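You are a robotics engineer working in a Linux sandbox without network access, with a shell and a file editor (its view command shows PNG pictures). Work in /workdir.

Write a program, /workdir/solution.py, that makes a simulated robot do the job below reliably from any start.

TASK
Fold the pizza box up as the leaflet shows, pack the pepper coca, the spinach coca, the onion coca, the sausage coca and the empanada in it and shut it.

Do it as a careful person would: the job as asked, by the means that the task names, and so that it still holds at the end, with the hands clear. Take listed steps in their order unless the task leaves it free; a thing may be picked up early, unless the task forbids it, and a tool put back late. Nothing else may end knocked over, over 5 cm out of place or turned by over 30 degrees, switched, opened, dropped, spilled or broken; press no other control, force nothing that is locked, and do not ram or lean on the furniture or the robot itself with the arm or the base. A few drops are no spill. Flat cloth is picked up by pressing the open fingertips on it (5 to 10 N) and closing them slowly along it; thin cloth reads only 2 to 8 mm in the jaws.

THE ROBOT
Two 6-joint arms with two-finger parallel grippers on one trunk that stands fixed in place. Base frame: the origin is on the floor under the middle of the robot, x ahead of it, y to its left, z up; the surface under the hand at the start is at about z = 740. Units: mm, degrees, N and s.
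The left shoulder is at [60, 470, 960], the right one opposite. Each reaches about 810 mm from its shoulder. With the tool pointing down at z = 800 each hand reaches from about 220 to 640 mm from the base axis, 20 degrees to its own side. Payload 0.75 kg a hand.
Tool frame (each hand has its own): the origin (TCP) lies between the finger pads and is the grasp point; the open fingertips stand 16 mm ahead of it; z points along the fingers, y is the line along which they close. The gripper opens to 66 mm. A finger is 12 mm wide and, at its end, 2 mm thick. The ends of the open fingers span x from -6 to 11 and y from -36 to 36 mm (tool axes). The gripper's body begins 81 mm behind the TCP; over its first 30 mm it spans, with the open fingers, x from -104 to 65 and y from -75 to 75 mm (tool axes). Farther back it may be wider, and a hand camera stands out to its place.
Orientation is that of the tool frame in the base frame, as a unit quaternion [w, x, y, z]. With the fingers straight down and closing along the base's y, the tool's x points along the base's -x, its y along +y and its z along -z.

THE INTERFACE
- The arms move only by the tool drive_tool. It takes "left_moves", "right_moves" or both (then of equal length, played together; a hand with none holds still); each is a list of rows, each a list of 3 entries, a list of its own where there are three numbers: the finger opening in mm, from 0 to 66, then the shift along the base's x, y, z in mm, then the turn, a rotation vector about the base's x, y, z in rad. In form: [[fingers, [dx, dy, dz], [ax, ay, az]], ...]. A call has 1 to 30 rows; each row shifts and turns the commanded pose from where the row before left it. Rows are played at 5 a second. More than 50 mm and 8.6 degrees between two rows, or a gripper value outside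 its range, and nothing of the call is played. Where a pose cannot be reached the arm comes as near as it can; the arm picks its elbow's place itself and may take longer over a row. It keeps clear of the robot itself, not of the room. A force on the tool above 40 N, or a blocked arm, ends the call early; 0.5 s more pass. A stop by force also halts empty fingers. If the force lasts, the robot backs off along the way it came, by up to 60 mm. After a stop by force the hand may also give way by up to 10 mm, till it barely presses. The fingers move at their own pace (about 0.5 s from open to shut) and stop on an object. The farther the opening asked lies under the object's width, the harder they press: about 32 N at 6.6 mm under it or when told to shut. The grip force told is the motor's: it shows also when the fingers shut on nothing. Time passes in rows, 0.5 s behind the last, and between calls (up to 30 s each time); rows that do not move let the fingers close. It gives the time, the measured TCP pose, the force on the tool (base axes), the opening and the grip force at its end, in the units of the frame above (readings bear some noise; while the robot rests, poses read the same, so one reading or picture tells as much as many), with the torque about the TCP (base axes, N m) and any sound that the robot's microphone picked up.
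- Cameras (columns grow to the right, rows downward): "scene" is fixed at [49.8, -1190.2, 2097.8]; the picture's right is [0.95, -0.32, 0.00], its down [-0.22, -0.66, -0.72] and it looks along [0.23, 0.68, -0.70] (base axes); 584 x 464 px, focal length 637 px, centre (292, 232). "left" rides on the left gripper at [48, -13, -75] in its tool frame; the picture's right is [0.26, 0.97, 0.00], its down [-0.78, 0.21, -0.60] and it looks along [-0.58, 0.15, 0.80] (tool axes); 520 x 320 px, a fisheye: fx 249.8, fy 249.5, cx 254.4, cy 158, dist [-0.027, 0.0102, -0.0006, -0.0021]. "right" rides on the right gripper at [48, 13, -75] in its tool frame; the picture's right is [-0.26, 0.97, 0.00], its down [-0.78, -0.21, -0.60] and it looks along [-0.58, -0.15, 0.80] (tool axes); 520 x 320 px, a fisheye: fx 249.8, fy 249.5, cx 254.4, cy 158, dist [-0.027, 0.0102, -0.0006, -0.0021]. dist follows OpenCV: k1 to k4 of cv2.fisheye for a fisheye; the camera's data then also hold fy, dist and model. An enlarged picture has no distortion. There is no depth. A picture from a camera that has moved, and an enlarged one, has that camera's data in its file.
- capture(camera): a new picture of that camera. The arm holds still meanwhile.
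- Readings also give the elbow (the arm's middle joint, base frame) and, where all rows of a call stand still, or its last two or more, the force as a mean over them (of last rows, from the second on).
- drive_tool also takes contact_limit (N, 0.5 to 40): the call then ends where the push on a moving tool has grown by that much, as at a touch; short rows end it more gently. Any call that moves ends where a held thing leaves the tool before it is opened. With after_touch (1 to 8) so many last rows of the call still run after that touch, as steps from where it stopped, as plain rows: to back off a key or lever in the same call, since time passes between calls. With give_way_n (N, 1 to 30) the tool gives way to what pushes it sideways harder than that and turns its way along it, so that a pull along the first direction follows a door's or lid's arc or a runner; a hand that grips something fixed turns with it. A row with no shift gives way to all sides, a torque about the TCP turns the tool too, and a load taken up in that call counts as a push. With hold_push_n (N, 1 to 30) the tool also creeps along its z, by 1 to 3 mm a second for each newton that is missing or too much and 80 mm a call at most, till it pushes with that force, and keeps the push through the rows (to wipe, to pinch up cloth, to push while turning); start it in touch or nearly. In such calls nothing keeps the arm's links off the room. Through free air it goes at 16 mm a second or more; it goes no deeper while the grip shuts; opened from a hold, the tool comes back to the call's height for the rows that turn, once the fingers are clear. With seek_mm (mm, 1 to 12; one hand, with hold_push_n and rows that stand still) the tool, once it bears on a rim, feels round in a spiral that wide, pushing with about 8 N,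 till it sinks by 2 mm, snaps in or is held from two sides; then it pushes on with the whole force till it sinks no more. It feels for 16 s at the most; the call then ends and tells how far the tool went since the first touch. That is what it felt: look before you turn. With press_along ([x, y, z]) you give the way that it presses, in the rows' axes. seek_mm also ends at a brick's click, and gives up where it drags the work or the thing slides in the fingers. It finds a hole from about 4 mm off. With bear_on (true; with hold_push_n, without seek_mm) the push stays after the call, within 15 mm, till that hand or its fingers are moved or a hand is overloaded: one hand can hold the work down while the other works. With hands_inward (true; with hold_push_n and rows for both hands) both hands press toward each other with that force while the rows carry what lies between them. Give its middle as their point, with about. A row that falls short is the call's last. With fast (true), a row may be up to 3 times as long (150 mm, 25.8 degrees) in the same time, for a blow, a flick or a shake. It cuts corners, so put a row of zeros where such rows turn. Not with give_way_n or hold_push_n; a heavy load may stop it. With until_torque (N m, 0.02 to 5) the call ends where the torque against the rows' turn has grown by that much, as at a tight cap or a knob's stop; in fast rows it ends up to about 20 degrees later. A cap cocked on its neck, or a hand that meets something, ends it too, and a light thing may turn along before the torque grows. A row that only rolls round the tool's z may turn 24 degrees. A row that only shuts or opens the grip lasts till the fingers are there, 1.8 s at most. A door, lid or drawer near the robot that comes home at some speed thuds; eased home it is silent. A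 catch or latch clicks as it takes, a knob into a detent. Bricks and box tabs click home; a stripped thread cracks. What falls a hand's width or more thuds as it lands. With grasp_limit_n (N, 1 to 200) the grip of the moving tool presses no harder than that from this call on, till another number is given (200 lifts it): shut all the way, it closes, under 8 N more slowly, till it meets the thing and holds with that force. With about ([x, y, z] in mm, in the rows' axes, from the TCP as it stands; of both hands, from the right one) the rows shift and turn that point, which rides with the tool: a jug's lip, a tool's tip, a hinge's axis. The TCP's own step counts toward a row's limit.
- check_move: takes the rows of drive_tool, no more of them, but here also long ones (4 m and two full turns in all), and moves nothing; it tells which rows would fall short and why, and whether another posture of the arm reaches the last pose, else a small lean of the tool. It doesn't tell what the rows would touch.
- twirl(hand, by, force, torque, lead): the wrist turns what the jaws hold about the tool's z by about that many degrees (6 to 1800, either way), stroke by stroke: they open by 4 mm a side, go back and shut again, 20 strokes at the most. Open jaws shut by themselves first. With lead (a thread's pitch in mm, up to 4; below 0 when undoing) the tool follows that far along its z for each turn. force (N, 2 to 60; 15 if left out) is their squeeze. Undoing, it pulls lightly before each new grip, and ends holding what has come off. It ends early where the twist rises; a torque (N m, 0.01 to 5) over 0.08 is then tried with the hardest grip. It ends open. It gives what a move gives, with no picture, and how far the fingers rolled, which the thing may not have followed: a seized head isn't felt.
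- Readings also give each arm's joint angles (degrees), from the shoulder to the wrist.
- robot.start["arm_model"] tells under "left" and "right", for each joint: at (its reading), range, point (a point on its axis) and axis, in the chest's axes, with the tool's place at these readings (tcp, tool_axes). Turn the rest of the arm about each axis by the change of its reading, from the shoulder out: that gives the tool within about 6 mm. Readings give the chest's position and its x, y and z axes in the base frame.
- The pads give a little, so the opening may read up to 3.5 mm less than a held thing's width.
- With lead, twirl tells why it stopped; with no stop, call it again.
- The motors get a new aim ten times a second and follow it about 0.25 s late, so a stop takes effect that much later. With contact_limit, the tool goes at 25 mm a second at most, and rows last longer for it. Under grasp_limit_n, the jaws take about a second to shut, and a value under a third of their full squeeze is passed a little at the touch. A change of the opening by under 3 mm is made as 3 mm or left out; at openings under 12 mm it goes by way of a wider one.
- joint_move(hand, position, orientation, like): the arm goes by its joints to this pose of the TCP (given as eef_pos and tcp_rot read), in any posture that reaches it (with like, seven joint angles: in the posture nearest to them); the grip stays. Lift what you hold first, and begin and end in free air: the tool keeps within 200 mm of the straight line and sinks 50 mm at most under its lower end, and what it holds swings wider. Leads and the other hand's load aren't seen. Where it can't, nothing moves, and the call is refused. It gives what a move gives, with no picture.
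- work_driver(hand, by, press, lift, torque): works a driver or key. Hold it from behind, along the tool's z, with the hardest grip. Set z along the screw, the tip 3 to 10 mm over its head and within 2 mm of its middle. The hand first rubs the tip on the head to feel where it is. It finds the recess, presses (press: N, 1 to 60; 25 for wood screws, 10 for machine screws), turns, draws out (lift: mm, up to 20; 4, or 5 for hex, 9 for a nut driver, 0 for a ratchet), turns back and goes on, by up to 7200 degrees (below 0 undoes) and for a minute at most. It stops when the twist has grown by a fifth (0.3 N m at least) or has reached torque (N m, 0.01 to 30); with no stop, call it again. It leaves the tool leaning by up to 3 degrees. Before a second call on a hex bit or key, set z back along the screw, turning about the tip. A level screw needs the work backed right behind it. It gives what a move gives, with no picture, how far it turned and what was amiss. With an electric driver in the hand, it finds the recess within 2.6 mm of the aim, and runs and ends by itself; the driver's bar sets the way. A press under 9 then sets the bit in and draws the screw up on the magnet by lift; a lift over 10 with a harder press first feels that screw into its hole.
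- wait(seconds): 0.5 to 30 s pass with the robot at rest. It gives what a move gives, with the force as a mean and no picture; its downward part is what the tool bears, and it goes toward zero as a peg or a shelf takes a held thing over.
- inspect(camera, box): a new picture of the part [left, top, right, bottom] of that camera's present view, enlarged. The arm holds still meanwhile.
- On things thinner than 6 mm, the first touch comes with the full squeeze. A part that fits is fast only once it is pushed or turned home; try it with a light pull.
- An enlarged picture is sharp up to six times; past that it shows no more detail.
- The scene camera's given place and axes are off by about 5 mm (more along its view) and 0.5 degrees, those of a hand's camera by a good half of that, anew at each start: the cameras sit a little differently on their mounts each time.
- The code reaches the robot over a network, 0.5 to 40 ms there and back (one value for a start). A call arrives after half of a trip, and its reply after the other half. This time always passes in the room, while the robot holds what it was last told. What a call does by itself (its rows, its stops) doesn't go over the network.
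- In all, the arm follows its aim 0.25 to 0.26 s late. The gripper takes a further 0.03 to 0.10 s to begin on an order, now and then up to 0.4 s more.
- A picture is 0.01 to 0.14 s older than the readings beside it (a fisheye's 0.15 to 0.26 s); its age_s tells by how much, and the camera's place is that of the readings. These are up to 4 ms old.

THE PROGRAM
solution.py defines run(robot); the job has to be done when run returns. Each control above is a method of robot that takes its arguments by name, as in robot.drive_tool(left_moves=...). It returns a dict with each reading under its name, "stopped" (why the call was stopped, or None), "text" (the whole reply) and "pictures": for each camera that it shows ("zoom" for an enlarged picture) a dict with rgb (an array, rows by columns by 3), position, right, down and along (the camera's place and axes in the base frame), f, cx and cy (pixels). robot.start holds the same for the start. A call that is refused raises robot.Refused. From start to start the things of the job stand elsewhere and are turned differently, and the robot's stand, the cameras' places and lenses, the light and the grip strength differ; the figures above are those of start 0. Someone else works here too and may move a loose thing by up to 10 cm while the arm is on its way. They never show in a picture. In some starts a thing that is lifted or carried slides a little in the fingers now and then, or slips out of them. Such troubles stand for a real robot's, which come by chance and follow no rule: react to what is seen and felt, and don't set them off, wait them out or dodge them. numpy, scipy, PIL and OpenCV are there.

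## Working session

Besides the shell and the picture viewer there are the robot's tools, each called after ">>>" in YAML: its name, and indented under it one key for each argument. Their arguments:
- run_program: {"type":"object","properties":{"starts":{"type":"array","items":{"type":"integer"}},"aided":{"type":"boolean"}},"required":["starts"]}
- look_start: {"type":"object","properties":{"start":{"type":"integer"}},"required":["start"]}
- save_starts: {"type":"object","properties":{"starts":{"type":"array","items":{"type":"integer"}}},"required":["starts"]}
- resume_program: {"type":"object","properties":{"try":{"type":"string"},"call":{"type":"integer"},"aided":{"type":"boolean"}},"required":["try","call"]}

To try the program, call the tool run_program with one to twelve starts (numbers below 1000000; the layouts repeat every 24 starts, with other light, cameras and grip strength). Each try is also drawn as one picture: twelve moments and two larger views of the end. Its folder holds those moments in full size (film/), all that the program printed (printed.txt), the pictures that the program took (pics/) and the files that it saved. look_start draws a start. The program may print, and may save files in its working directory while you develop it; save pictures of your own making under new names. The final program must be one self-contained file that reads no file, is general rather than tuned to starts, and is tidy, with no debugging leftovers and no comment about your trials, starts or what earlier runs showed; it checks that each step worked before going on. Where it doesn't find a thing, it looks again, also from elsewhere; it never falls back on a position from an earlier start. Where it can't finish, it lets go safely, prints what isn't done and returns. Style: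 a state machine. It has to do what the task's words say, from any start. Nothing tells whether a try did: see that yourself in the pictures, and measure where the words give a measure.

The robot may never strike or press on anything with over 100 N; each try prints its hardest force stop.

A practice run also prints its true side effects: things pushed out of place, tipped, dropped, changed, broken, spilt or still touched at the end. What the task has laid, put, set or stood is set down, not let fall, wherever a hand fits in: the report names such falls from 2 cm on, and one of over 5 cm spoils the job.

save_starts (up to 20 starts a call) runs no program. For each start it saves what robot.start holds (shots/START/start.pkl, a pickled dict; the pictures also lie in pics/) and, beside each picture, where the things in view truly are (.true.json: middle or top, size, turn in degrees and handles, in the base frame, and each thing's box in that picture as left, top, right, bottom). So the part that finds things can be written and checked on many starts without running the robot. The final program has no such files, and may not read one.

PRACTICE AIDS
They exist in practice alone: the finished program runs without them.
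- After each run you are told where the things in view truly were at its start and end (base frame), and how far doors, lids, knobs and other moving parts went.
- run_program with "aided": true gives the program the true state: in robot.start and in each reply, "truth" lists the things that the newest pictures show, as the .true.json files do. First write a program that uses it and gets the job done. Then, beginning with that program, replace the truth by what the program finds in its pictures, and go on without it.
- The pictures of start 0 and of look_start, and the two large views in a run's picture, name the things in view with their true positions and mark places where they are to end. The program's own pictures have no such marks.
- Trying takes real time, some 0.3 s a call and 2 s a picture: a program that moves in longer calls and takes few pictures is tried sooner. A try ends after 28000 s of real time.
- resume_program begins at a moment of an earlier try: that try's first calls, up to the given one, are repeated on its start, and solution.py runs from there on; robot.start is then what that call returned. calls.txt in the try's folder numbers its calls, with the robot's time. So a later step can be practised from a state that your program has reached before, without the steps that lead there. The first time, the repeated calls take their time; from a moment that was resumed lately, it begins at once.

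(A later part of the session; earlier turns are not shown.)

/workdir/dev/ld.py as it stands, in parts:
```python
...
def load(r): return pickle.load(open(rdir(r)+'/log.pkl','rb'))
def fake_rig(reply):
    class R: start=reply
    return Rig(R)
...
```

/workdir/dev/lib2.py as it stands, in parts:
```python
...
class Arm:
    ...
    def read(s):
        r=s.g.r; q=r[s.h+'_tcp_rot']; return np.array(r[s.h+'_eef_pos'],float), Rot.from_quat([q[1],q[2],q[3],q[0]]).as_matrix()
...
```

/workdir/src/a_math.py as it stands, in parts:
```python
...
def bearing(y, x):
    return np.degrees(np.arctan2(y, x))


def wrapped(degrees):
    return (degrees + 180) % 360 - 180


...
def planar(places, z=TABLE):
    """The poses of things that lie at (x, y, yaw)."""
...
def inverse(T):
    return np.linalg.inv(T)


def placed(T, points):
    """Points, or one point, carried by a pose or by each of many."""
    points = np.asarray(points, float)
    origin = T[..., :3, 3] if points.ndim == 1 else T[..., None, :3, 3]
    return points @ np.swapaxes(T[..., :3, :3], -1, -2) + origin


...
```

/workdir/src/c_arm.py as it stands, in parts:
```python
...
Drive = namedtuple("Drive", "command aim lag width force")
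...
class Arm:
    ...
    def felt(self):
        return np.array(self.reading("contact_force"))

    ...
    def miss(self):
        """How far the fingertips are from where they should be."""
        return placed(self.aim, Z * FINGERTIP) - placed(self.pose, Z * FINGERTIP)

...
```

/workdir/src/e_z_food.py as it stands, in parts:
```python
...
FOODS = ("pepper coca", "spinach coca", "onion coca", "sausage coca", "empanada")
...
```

```bash
cd /workdir; for s in 0 5 8 12 16 18; do echo "# $s"; sed 's/  */ /g;s/\[ /[/g;s/fold_//g' runs/084_start$s/say.txt | awk '/ears>front/{f=1} f' | cut -c1-150 | head -42; done
```

```text
# 0
232 ears>front 390 196 157 
242 front>front 418 160 172 err[1 -3 -1]
270 HEARD squeeze:1877 click, click
273 NOFIT 273 look:1232<inspect<perform
275 front>front 422 157 172 FW=90 WT=80 IW=100 RFE=79~3(90) LS=87(91) LFE=83(90)
275 front>lock_front 422 157 172 RFE=79~3(90)
283 lock_front>wings 421 160 173 RFE=79~3(90) LS=89 LFE=82(90)
306 wings>wings 420 157 173 RS=91 RW=9 RFE=80(90) err[2 -3 0]
328 wings>wings 435 165 163 LW=10 err[0 -3 -1]
346 wings>wings 440 163 163 RW=88
369 wings>wings 444 164 162 RW=103 err[2 -3 -1]
390 wings>wings 443 163 162 LW=89 err[1 -6 -1]
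410 wings>wings 443 163 163 LW=73 err[0 -5 0]
420 wings>wings 440 162 172 RFE=80(90) LFE=82(90) err[2 -4 -1]
438 wings>wings 440 159 172 LW=98 err[1 -7 -1]
438 wings>flap 440 159 172 err[1 -7 -1]
449 STOP row 1 (right): at 40 N (the read
455 recover>flap 443 165 172 RFE=80(90) err[3 -5 -1]
475 flap>flap 442 166 172 LF=12 RFE=80(90) err[1 -4 -1]
500 flap>flap 439 171 173 LF=64 RFE=80(90) err[1 -5 -1]
500 flap>raise_lid 439 171 173 RFE=80(90) err[1 -5 -1]
521 raise_lid>raise_lid 440 174 174 BW=22 RFE=81(90) err[2 -5 -1]
521 raise_lid>find_foods 440 174 174 RFE=81(90) err[2 -5 -1]
527 find_foods>pack 440 174 174 RFE=81(90) LFE=82(90) err[2 -5 -1]
537 pack>pack 346 45 196 RFE=81(90) LFE=83(90) err[1 -3 -1]
556 pack>pack 345 45 196 RFE=81(90) LFE=84(90) err[0 -3 -1]
565 EXC the spinach coca is not in the fingers
568 HEARD fly:1200<inspect<recover thud
569 recover>pack 346 45 196 RFE=81(90) LFE=84(90) err[1 -3 -1]
581 NOFIT 581 carry:2193
581 NOFIT 581 carry:2195
588 pack>pack 344 45 196 RFE=81(90) LFE=84(90) err[-1 -3 -1]
608 pack>pack 344 45 196 RFE=81(90) LFE=84(90) err[-1 -3 -1]
620 NOFIT 620 carry:2193
620 NOFIT 620 carry:2195
625 SHORT set_down:2203 right would meet the other arm; short by 26.0 mm and 1.0 degrees)
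627 pack>pack 345 45 196 LFE=84(90)
646 pack>pack 345 45 196 LFE=84(90)
646 pack>shut 345 45 196 LFE=84(90)
658 NOFIT 658 look:1232<take
689 shut>shut 345 46 195 BW=88 L=88(94) LF=71(86) RBE=97(90) LBE=98(91) err[1 -4 -1]
700 NOFIT 700 look:1232<take
# 5
382 ears>front 342 22 180 err[4 -1 0]
408 front>front 348 19 179 FW=48(50) WT=45~2(33) IW=49~2(60) RFE=78~3(89) LS=86(88) LFE=80(86) err[4 -1 0]
423 front>front 349 18 179 WT=45~2(34) IW=54~2(65) RS=87(92) RFE=78~3(88) LS=86(91) LFE=80(88)
441 front>front 349 18 179 WT=45~2(35) IW=55~2(66) RS=88(92) RFE=84~2(89) LS=87(92) LFE=80(88) err[3 0 0]
459 front>front 349 17 179 WT=44~2(34) IW=55~2(67) RS=88(92) RFE=85(89) LS=88(92) LFE=80(88) err[4 -1 0]
477 front>front 347 16 179 WT=46~2(38) IW=60~2(70) RFE=85(88) LS=88(92) LFE=80(89) err[3 1 0]
477 CRASH front:2394 perform:2311 attempt:2233 Stuck('rolling the front did not work in 5 tries')
477 end 20:02 real 1993s cpu 63s sim 1236s
# 8
347 ears>front 435 -215 210 err[-5 3 -1]
353 SHORT right m would meet the other arm; short by 6.0 mm and 1.0 degrees)
354 SHORT right would meet the other arm; short by 27.0 mm and 2.0 degrees)
355 SHORT let_go:1543 right would meet the other arm; short by 20.0 mm and 1.0 degrees)
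356 SHORT park:1211<make_way<fly left would meet the other arm; short by 10.0 mm and 0.0 degrees)
357 SHORT fly:1200<inspect<move_box right would meet the other arm; short by 20.0 mm and 0.0 degrees)
358 NOFIT 358 look:1232<inspect<move_box
359 SHORT park:1211<make_way<fly left would meet the other arm; short by 25.0 mm and 0.0 degrees)
360 SHORT fly:1200<inspect<move_box right would meet the other arm; short by 17.0 mm and 1.0 degrees)
361 front>front 400 -92 188 err[-7 -1 1]
362 SHORT park:1211<make_way<fly left would meet the other arm; short by 11.0 mm and 0.0 degrees)
363 SHORT fly:1200<fly<sight right would meet the other arm; short by 10.0 mm and 0.0 degrees)
382 STOP roll:1866 row 30 (left): the held thing lef
394 SHORT park:1211<make_way<fly left w 4: the arm is stretched; short by 18.0 mm and 0.0 degrees)
403 NOFIT 403 look:1232<inspect<perform
407 NOFIT 407 look:1232<inspect<perform
407 front>front 401 -87 190 FW=25~2(51) WT=45~2(37) IW=51~4(66) RS=84(92) RFE=87 RBE=95(78) LS=87(88) LFE=71(86) err[-7 3 1]
416 NOFIT 416 look:1232<inspect<perform
420 NOFIT 420 look:1232<inspect<perform
420 front>front 408 -113 190 FW=22(51) WT=45~2(37) IW=56~3(66) RS=83(92) RFE=91(88) RBE=95(78) err[0 -23 1]
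428 NOFIT 428 look:1232<inspect<perform
432 NOFIT 432 look:1232<inspect<perform
432 front>front 403 -88 190 FW=20(51) WT=45~2(37) IW=59~3(66) RS=83(92) RFE=92(88) RBE=95(78) LFE=72(86) err[-5 2 1]
464 SHORT park:1211<make_way<fly left ow 3: the arm is stretched; short by 6.0 mm and 0.0 degrees)
467 STOP park:1211<make_way<fly row 4 (left): at 40 N (the readi
472 recover>front 404 -87 191 FW=51 WT=45~2(34) IW=52~2(66) RS=93 RFE=89 RBE=95(78) LS=91 LFE=86(89) err[-6 1 0]
487 front>front 405 -89 191 FW=49(52) WT=45~2(31) IW=58~2(70) RBE=96(78)
488 SHORT park:1211<make_way<fly left w 4: the arm is stretched; short by 11.0 mm and 0.0 degrees)
499 STOP roll:1866 row 13 (left): the held thing lef
505 front>front 402 -93 192 FW=50(52) WT=44~2(29) IW=55~2(70) err[-6 2 0]
506 SHORT park:1211<make_way<fly left w 3: the arm is stretched; short by 12.0 mm and 0.0 degrees)
522 front>front 402 -95 192 FW=48(52) WT=45~2(28) IW=54~2(68) RBE=96(79)
522 CRASH front:2394 perform:2311 attempt:2233 Stuck('rolling the front did not work in 5 tries')
522 end 20:05 real 2312s cpu 73s sim 1310s
# 12
231 ears>front 379 -197 188 err[-6 -2 0]
232 SHORT park:1211<make_way<fly left w 4: the arm is stretched; short by 13.0 mm and 0.0 degrees)
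238 SHORT right m would meet the other arm; short by 8.0 mm and 1.0 degrees)
239 SHORT right would meet the other arm; short by 32.0 mm and 5.0 degrees)
240 SHORT let_go:1543 right would meet the other arm; short by 44.0 mm and 1.0 degrees)
243 NOFIT 243 look:1232<inspect<move_box
245 front>front 410 -82 160 err[-4 -1 0]
254 front>front 420 -43 150 err[-5 -2 0]
279 NOFIT 279 look:1232<inspect<perform
280 SHORT fly:1200<inspect<perform left w 4: the arm is stretched; short by 10.0 mm and 0.0 degrees)
287 front>front 401 -83 152 FW=47 WT=3 RS=84 LFE=87(85) err[-3 -4 0]
299 front>front 436 -3 157 err[-3 -3 0]
313 NOFIT 313 look:1232<inspect<perform
314 SHORT fly:1200<inspect<perform left w 4: the arm is stretched; short by 24.0 mm and 1.0 degrees)
315 NOFIT 315 look:1232<inspect<perform
316 HEARD fly:1200<inspect<perform thud
317 front>front 449 14 156 FW=44(46) WT=45~2(36) IW=53~2(61) RS=85(88) RFE=81(85) LBE=97(91) err[0 -5 0]
326 STOP roll:1866 row 12 (left): at 42 N (the read
337 recover>front 435 -8 157 FW=47(51) WT=45~2(18) IW=39~3(62) RS=85(92) RFE=81(89) LBE=97(91) err[-4 -1 0]
356 front>front 433 -11 157 FW=50(52) WT=45~2(25) IW=50~2(69) RFE=81(88) LBE=96(91)
371 SHORT fly:1200<inspect<perform left ow 4: the arm is stretched; short by 9.0 mm and 0.0 degrees)
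372 front>front 430 -13 157 WT=46~2(28) IW=53~2(70) RFE=81(88) LBE=96(91)
372 CRASH front:2394 perform:2311 attempt:2233 Stuck('rolling the front did not work in 5 tries')
372 end 19:56 real 1792s cpu 61s sim 946s
# 16
246 ears>front 349 3 180 
271 front>front 349 6 180 FW=48(50) WT=45~2(34) IW=52~2(62) RFE=80~3(85) LS=85(88) LFE=80(86)
289 NOFIT 289 look:1232<inspect<perform
291 front>front 344 2 180 WT=44~2(38) IW=60~2(66) RFE=80~3(86) LS=87 LFE=79(86)
303 STOP roll:1866 row 12 (left): at 47 N (the read
312 recover>front 341 -13 179 WT=46~2(38) IW=63~5(66) RFE=84(86)
316 front>front 341 -12 179 FW=51 WT=44~2(38) IW=59~2(66) LFE=79(86)
325 STOP roll:1866 row 12 (left): at 51 N (the read
330 recover>front 338 -20 180 WT=45~2(38) IW=59~3(66)
333 front>front 338 -20 180 WT=45~2(38) IW=58~2(66) LFE=79(86)
351 NOFIT 351 look:1232<inspect<perform
357 front>front 334 -21 180 FW=49(52) WT=44~2(38) IW=64~2(68) LFE=79(86)
357 CRASH front:2394 perform:2311 attempt:2233 Stuck('rolling the front did not work in 5 tries')
357 end 19:55 real 1616s cpu 53s sim 921s
# 18
231 ears>front 331 62 165 
257 NOFIT 257 look:1232<inspect<perform
258 HEARD fly:1200<inspect<perform thud
259 front>front 353 66 163 FW=44(66) WT=45~2(39) IW=54~2(61) RFE=80~3(85) LS=91 LFE=87 LBE=98(87)
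275 front>front 352 66 164 FW=49(51) WT=45~2(32) IW=53~2(65) RFE=80~3(87) LBE=98(87)
292 front>front 348 65 164 FW=52 WT=46~2(32) IW=54~2(69) RFE=80~3(88) LBE=98(87) err[2 4 1]
308 front>front 344 62 163 FW=49(52) WT=45~2(32) IW=55~2(66) RFE=80~3(88) LBE=98(87)
318 STOP roll:1866 row 11 (left): at 41 N (the read
321 HEARD fly:1200<inspect<recover thud
322 recover>front 355 57 162 FW=38(51) IW=49~3(70) RS=92 RFE=87(88) LBE=98(85)
322 CRASH front:2394 perform:2311 attempt:2233 Stuck('rolling the front did not work in 5 tries')
322 end 19:55 real 1694s cpu 46s sim 888s
```

```bash
cd /workdir; cat dev/tr.py; sed -n 1872,1880p runs/084_start0/solution.py; python3 dev/tr.py 084_start0 262 273 FW,WT,IW;  python3 dev/tr.py 084_start16 258 270 FW,WT,IW; grep -h -A1 "HEARD" runs/084_start{14,21}/say.txt | cut -c1-100
```

```text
"trace of calls: python3 dev/tr.py run from to [crease shorts]"
exec(open('/workdir/dev/ld.py').read())
L,K=load(sys.argv[1]); a,b=int(sys.argv[2]),int(sys.argv[3]); names=sys.argv[4].split(',') if len(sys.argv)>4 else []
rig=fake_rig(pickle.load(open('/workdir/shots/0/start.pkl','rb'))); last={}
for l in L:
    if not a<=l['n']<=b or 'time' not in l['r'] or l['where'][:3] in ('fly','par','tou'): continue
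    box,A,fresh=l['truth']; r=l['r']; out=[l['n'],l['where'].split('<')[0][:16],f"t{r['time']:.0f}"]
    if box is not None: out.append('box %.0f %.0f %.0f'%tuple(box[:3])+(f' /{box[3]:.0f}' if box[3]>1 else ''))
    out+= [f"{short(n)}={v:.0f}" for n,v in A.items() if short(n) in names and n in fresh]
    rig.reply=r; rig.tracker.x=l['x']
    for arm in rig.arms:
        if arm.name in l.get('drive',{}) and l['drive'][arm.name][4].any() or arm.name in l.get('drive',{}) and arm.pose[2,3]<830:
            arm.drive=Drive(*l['drive'][arm.name]); Rb=rig.box[:3,:3]; p=placed(inverse(rig.box)@arm.pose,[2.5,0,16])
            out.append(f"|{arm.name[0]} {p.round().astype(int)} miss{(Rb.T@arm.miss()).round().astype(int)} ff{(Rb.T@arm.drive.force).round().astype(int)} F{(Rb.T@arm.felt).round().astype(int)} w{arm.width:.0f} G{r[arm.name+'_grip_force']:.0f}")
    print(' '.join(' '.join(map(str,out)).split()).replace('[ ','['))
        for push, lift in ((0, 0), (0, 0), (-4, 0), (-4, 3), (-8, 3), (-8, 6), (-12, 6)):
            T = self.finger_at(8.5 * Z - THICKNESS / 2 * Y, 0, arm.width, -1)
            arm.move(self.step(T, 0, push * Y + lift * Z), STILL, STILL, pace=5)
            if arm.width < 11:
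                break
        arm.move(self.step(force=-3 * Z), STILL, STILL, self.step(force=-9 * Z), STILL, STILL, grasp_limit_n=5)


class PressTop(Skill):
262 hover:1411 t789 box 419 160 172 WT=1 IW=1 FW=31 |l [-25 -215 54] miss[0 0 0] ff[0 0 0] F[-2 -1 2] w33 G0
263 roll:1866 t796 box 419 159 172 WT=98 IW=52 FW=90
264 roll:1866 t798 box 419 158 171 WT=98 IW=60 FW=90 |l [-25 -78 13] miss[0 -2 -1] ff[0 0 -1] F[-1 1 9] w25 G8
265 squeeze:1874 t799 box 419 158 171 WT=96 IW=63 FW=89 |l [-26 -79 13] miss[1 -2 -3] ff[0 0 0] F[5 -2 11] w23 G27
266 squeeze:1874 t800 box 419 158 171 WT=95 IW=65 FW=89 |l [-26 -79 13] miss[1 -3 -3] ff[0 0 0] F[-1 2 11] w23 G26
267 squeeze:1874 t801 box 419 158 171 WT=95 IW=66 FW=89 |l [-26 -79 13] miss[1 -3 -3] ff[0 -4 0] F[-1 11 7] w23 G26
268 squeeze:1874 t803 box 419 158 171 WT=90 IW=73 FW=89 |l [-26 -80 13] miss[1 -2 -3] ff[0 -4 3] F[4 7 6] w21 G28
269 squeeze:1874 t804 box 422 161 173 WT=70 IW=110 FW=90 |l [-27 -89 15] miss[2 7 -5] ff[0 -8 3] F[3 12 5] w9 G32
270 squeeze:1877 t806 box 422 161 173 WT=80 IW=100 FW=90 |l [-27 -89 13] miss[2 7 -3] ff[0 0 -9] F[-1 -2 8] w9 G5
271 t809 box 422 160 173 WT=80 IW=99 FW=90
272 let_go:1543 t811 box 422 160 173 WT=80 IW=99 FW=90
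258 raise_wall:1848 t729 box 344 2 -180 /10 IW=0 WT=-0 FW=0 |l [2 -161 20] miss[-2 1 2] ff[0 0 0] F[3 -3 4] w60 G0
259 hold_upright:183 t731 box 347 5 -180 IW=3 WT=4 FW=8 |r [102 49 28] miss[-2 1 1] ff[0 0 -14] F[1 2 14] w2 G27
260 raise_wall:1850 t736 box 348 2 179 IW=1 WT=1 FW=35
264 hover:1409 t740 box 348 2 179 IW=1 WT=1 FW=35 |l [1 -214 56] miss[0 0 0] ff[0 0 0] F[0 -1 3] w33 G0
265 roll:1866 t747 box 348 2 179 IW=84 WT=71 FW=88
266 roll:1866 t748 box 348 2 179 IW=93 WT=70 FW=89 |l [0 -82 7] miss[0 3 4] ff[0 0 -1] F[0 2 2] w24 G1
267 squeeze:1874 t749 box 350 -1 178 IW=111 WT=70 FW=90 |l [-3 -87 7] miss[3 6 3] ff[0 0 0] F[0 -1 11] w8 G27
268 squeeze:1877 t751 box 349 0 178 IW=111 WT=69 FW=90 |l [-2 -87 3] miss[2 6 7] ff[0 0 -9] F[0 -2 9] w9 G5
269 t754 box 348 3 180 IW=62 WT=34 FW=50
270 let_go:1543 t756 box 348 3 180 IW=62 WT=34 FW=50
285 HEARD  click, click
287 lock_front>fold_wings 384 -182 0 WT=80(92) IW=100(87) RFE=83(90) LFE=81(90)
--
659 HEARD fly:1200<aim_at_food thud
666 EXC the pepper coca is not in the fingers
670 HEARD fly:1200<inspect<recover thud
671 recover>pack 372 -5 -16 WT=81~2(91) IW=106~2(88) LFE=82(90) err[4 2 0]
--
682 HEARD fly:1200<inspect<recover thud
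683 recover>pack 372 -5 -16 WT=81~2(91) IW=106~2(88) LFE=82(90) err[4 2 0]
--
745 HEARD fly:1200<inspect<recover thud
746 recover>pack 372 -5 -16 WT=82~2(91) IW=107~2(88) LFE=82(90) err[4 2 0]
--
786 HEARD fly:1200<inspect<recover thud
791 recover>pack 371 -5 -16 WT=82~3(91) IW=106~3(88) RFE=86(90) LFE=84(90) err[3 2 0]
--
830 HEARD fly:1200<inspect<recover thud
835 recover>pack 371 -6 -16 WT=82~3(91) IW=106~3(88) RFE=86~2(90) LFE=86(90) err[3 1 0]
--
853 HEARD fly:1200<inspect<recover thud
858 recover>pack 371 -6 -16 WT=82~3(91) IW=106~3(88) RFE=83(90) LFE=86(90) err[3 1 0]
--
343 HEARD squeeze:1877 click, click
346 NOFIT 346 look:1232<inspect<perform
```

```bash
cd /workdir; cat > dev/tp.py <<'EOF'
"trace of packing calls: python3 dev/tp.py run from to food"
exec(open('/workdir/dev/ld.py').read())
L,K=load(sys.argv[1]); a,b=int(sys.argv[2]),int(sys.argv[3]); name=[n for n in FOODS if n.startswith(sys.argv[4])][0]
rig=fake_rig(pickle.load(open('/workdir/shots/0/start.pkl','rb'))); F=None
for l in L:
    F=l['foods'].get(name,F)
    if not a<=l['n']<=b or 'time' not in l['r'] or 'drive' not in l: continue
    r=l['r']; rig.reply=r; rig.tracker.x=l['x']; out=[l['n'],l['where'].split('<')[0].split(':')[0][:11],f"t{r['time']:.1f}"]
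    T=planar([*F['centre'][:2],F['yaw']],F['centre'][2]-10); out.append(f"z{F['centre'][2]-10:.0f}"+(f"/{F['tilt']:.0f}" if F.get('tilt',0)>2 else ''))
    for arm in rig.arms:
        if arm.name in l['drive']:
            arm.drive=Drive(*l['drive'][arm.name]); P=inverse(T)@arm.pose
            out.append(f"|{arm.name[0]} {placed(P,[2.5,0,16]).round().astype(int)} yaw{wrapped(4*bearing(P[1,1],P[0,1]))/4:.0f} miss{(T[:3,:3].T@arm.miss()).round().astype(int)} F{arm.felt.round().astype(int)} w{arm.width:.1f} G{r[arm.name+'_grip_force']:.1f}")
    print(' '.join(' '.join(map(str,out)).split()).replace('[ ','['),r.get('heard') or '')
EOF
for s in 1 19 4; do echo "# $s"; sed 's/  */ /g' runs/084_start$s/say.txt | awk '/find_foods/{f=1} f' | cut -c1-90 | grep -v "recover>"| head -16; done; python3 dev/tp.py 084_start0 537 567 pep | head -14;  python3 dev/tp.py 084_start0 557 567 spi
```

```text
# 1
26 fold_sides>find_foods 436 27 162 err[-4 -4 -1]
34 find_foods>pack 436 27 162 err[-4 -4 -1]
38 EXC the pepper coca has been moved
48 EXC the pepper coca is not in the fingers
50 STOP recover:2275 row 5 (left): the held thing left
64 EXC the pepper coca has slipped out
67 pack>find_foods 436 27 162 err[-4 -4 -1]
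69 find_foods>pack 436 27 162 err[-4 -4 -1]
88 pack>pack 437 26 161 err[-3 -5 -2]
97 EXC the spinach coca is not in the fingers
109 EXC the spinach coca is not in the fingers
131 pack>pack 440 24 161 err[ 0 -7 -2]
150 pack>pack 436 25 161 err[-4 -6 -2]
151 STOP park:1211<make_way<fly row 7 (left): at 40 N (the readi
152 STOP park:1211<make_way<fly row 6 (left): at 40 N (the readi
173 pack>pack 439 25 162 err[-1 -6 -1]
# 19
26 fold_sides>find_foods 441 -45 169 err[-5 0 1]
34 find_foods>pack 441 -45 169 err[-5 0 1]
46 pack>pack 419 2 172 err[-5 0 1]
55 EXC the pepper coca is not in the fingers
57 STOP recover:2275 row 3 (left): the held thing left
68 EXC the pepper coca is not in the fingers
70 STOP recover:2275 row 5 (left): the held thing left
84 EXC the pepper coca has slipped out
85 HEARD park:1211<make_way<fly thud
87 pack>find_foods 419 3 172 err[-5 1 1]
101 find_foods>pack 419 3 172 err[-5 1 1]
109 EXC the pepper coca is not in the fingers
111 STOP recover:2275 row 5 (left): the held thing left
124 EXC the pepper coca is not in the fingers
127 HEARD park:1211<make_way<fly thud
138 EXC the pepper coca is not in the fingers
# 4
289 raise_lid>find_foods 351 58 181 
299 find_foods>pack 351 58 181 
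299 pack>pack 351 58 181 
308 EXC the pepper coca is not in the fingers
310 STOP recover:2275 row 5 (left): the held thing left
312 HEARD fly:1200<inspect<recover thud
332 pack>pack 351 58 181 
340 EXC the spinach coca is not in the fingers
342 STOP recover:2275 row 5 (left): the held thing left
353 EXC the spinach coca is not in the fingers
355 STOP recover:2275 row 4 (left): the held thing left
357 HEARD fly:1200<inspect<recover thud
368 EXC the spinach coca is not in the fingers
371 HEARD fly:1200<inspect<recover thud
380 EXC the spinach coca is not in the fingers
383 HEARD fly:1200<inspect<recover thud
538 fly t1557.1 z750 |l [21 2 95] yaw3 miss[0 0 0] F[1 1 3] w65.8 G0.1 
540 aim_at_food t1559.5 z750 |l [3 3 45] yaw-1 miss[0 0 0] F[1 0 2] w65.8 G0.0 
542 aim_at_food t1561.4 z750 |l [3 2 29] yaw-1 miss[0 0 0] F[2 0 2] w65.8 G0.0 
543 take t1562.9 z750 |l [3 1 2] yaw-1 miss[0 2 1] F[1 0 2] w65.8 G0.1 
544 take t1565.7 z750 |l [3 3 1] yaw-1 miss[0 1 2] F[3 0 3] w40.9 G2.7 
545 take t1566.6 z750 |l [3 3 1] yaw-1 miss[0 1 2] F[3 0 3] w40.9 G2.5 
546 carry t1568.0 z795 |l [3 3 1] yaw-0 miss[1 3 2] F[0 -1 -6] w40.9 G1.8 
548 carry t1576.7 z809 |l [-5 2 1] yaw-0 miss[0 0 0] F[-5 6 0] w40.9 G2.4 
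550 set_down t1579.0 z776 |l [-4 1 1] yaw-0 miss[0 0 0] F[0 -1 2] w40.9 G2.8 
551 set_down t1580.7 z752 |l [-5 2 1] yaw-1 miss[0 -1 -1] F[0 0 2] w40.9 G2.2 
552 set_down t1582.0 z743 |l [-4 1 8] yaw-1 miss[-1 -1 1] F[0 0 1] w53.9 G0.1 
553 set_down t1583.8 z743 |l [-5 1 76] yaw-1 miss[0 0 0] F[0 -1 -4] w53.9 G0.0 
554 set_down t1584.9 z743 |l [14 -1 120] yaw-1 miss[0 0 0] F[5 -7 -2] w66.0 G0.0 
558 fly t1593.3 z743 |l [375 -248 98] yaw7 miss[0 0 0] F[1 0 3] w66.0 G0.1 
558 fly t1593.3 z750 |l [25 3 91] yaw-1 miss[0 0 0] F[1 0 3] w66.0 G0.1 
560 aim_at_food t1595.6 z750 |l [4 2 48] yaw1 miss[0 0 0] F[1 0 3] w66.0 G0.1 
562 aim_at_food t1597.5 z750 |l [3 3 29] yaw1 miss[0 0 0] F[1 0 2] w66.0 G0.1 
563 take t1599.1 z750 |l [4 4 4] yaw0 miss[0 0 0] F[1 0 3] w66.0 G0.0 
564 take t1601.8 z750 |l [5 3 3] yaw-1 miss[-1 0 2] F[1 1 1] w39.4 G4.2 
565 take t1602.8 z750 |l [5 3 2] yaw-1 miss[-1 0 2] F[2 0 3] w39.2 G3.9 
566 recover t1604.6 z750 |l [5 3 2] yaw-1 miss[-1 0 2] F[2 1 2] w39.2 G4.2 
567 recover t1606.1 z809 |l [5 2 2] yaw-1 miss[0 0 0] F[0 0 -5] w39.2 G4.1 
```

```bash
cd /workdir; python3 dev/tp.py 084_start1 94 128 spi | grep -v "fly\|park"| cut -c1-100; python3 dev/tp.py 084_start1 45 64 pep | grep -v "fly\|park"| cut -c1-100; grep -A1 "^9[5-9]\b" runs/084_start1/calls.txt | head -5 | cut -c1-200
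```

```text
104 aim_at_food t201.1 z750 |l [408 28 34] yaw27 miss[0 0 0] F[3 -5 1] w66.0 G0.1 
106 aim_at_food t203.4 z750 |l [409 27 19] yaw27 miss[0 0 0] F[1 1 2] w66.0 G0.0 
107 take t204.9 z750 |l [410 29 -4] yaw27 miss[0 -1 -2] F[-3 4 1] w66.0 G0.0 
108 take t208.3 z750 |l [411 29 -5] yaw27 miss[-1 -1 -1] F[-1 1 3] w36.7 G2.2 
109 take t209.2 z750 |l [411 29 -5] yaw27 miss[-1 -1 -1] F[0 2 3] w36.8 G3.5 
110 recover t210.7 z750 |l [411 29 -5] yaw27 miss[-2 -1 -1] F[-4 4 2] w39.4 G6.8 
112 recover t213.6 z750 |l [416 29 53] yaw27 miss[0 0 0] F[3 -4 -4] w37.2 G0.0 
119 aim_at_food t233.4 z750 |l [416 30 36] yaw28 miss[0 0 0] F[-4 8 1] w66.0 G0.0 
121 aim_at_food t235.8 z750 |l [416 30 18] yaw27 miss[0 0 0] F[0 1 1] w66.0 G0.1 
122 take t237.3 z750 |l [415 29 -7] yaw27 miss[0 1 1] F[-1 1 3] w66.0 G0.1 
123 take t241.3 z750 |l [416 29 -7] yaw27 miss[-1 1 1] F[-5 5 3] w35.6 G2.6 
124 take t242.2 z750 |l [415 29 -7] yaw27 miss[0 1 1] F[-4 5 4] w35.8 G2.4 
125 recover t244.8 z750 |l [414 29 -7] yaw27 miss[1 1 1] F[-5 7 5] w34.1 G19.1 
126 recover t246.8 z750 |l [413 30 48] yaw27 miss[0 0 0] F[2 -1 0] w36.5 G2.3 
50 aim_at_food t105.8 z750 |l [6 -8 44] yaw1 miss[0 0 0] F[-7 0 1] w66.0 G0.2 
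52 aim_at_food t107.9 z750 |l [3 -8 29] yaw1 miss[0 0 0] F[-1 0 2] w66.0 G0.1 
53 take t109.5 z750 |l [4 -11 2] yaw1 miss[-1 2 2] F[-4 0 2] w66.0 G0.0 
54 take t112.8 z750 |l [3 -8 1] yaw1 miss[0 2 3] F[-2 0 2] w40.0 G6.8 
55 take t113.7 z750 |l [4 -9 1] yaw1 miss[0 2 3] F[2 -1 4] w39.9 G3.1 
56 recover t115.4 z750 |l [4 -9 1] yaw0 miss[0 3 3] F[-1 0 0] w41.7 G5.7 
58 recover t118.0 z750 |l [3 -2 65] yaw1 miss[0 0 0] F[4 0 -4] w39.9 G0.1 
63 aim_at_food t124.5 z750 |l [3 -11 46] yaw1 miss[0 0 0] F[1 0 2] w65.9 G0.1 
95 169.5 s drive_tool
96 175.6 s drive_tool
97 176.6 s drive_tool
98 177.5 s drive_tool
99 179.0 s drive_tool
```

```bash
cd /workdir; wc -l src/*.py; cat b.sh
```

```text
   143 src/a_math.py
   157 src/b_card.py
   241 src/c_arm.py
   337 src/d_vision.py
   135 src/e_room.py
    93 src/e_z_food.py
   168 src/f_rig.py
   482 src/g_skills.py
   144 src/h_front.py
   180 src/i_lid.py
   123 src/i_pack.py
   280 src/z_job.py
  2483 total
cd /workdir; cat src/*.py dev/shim.py > solution.py; for l in "$@"; do echo "$l" >> solution.py; done; python3 -m py_compile solution.py
```

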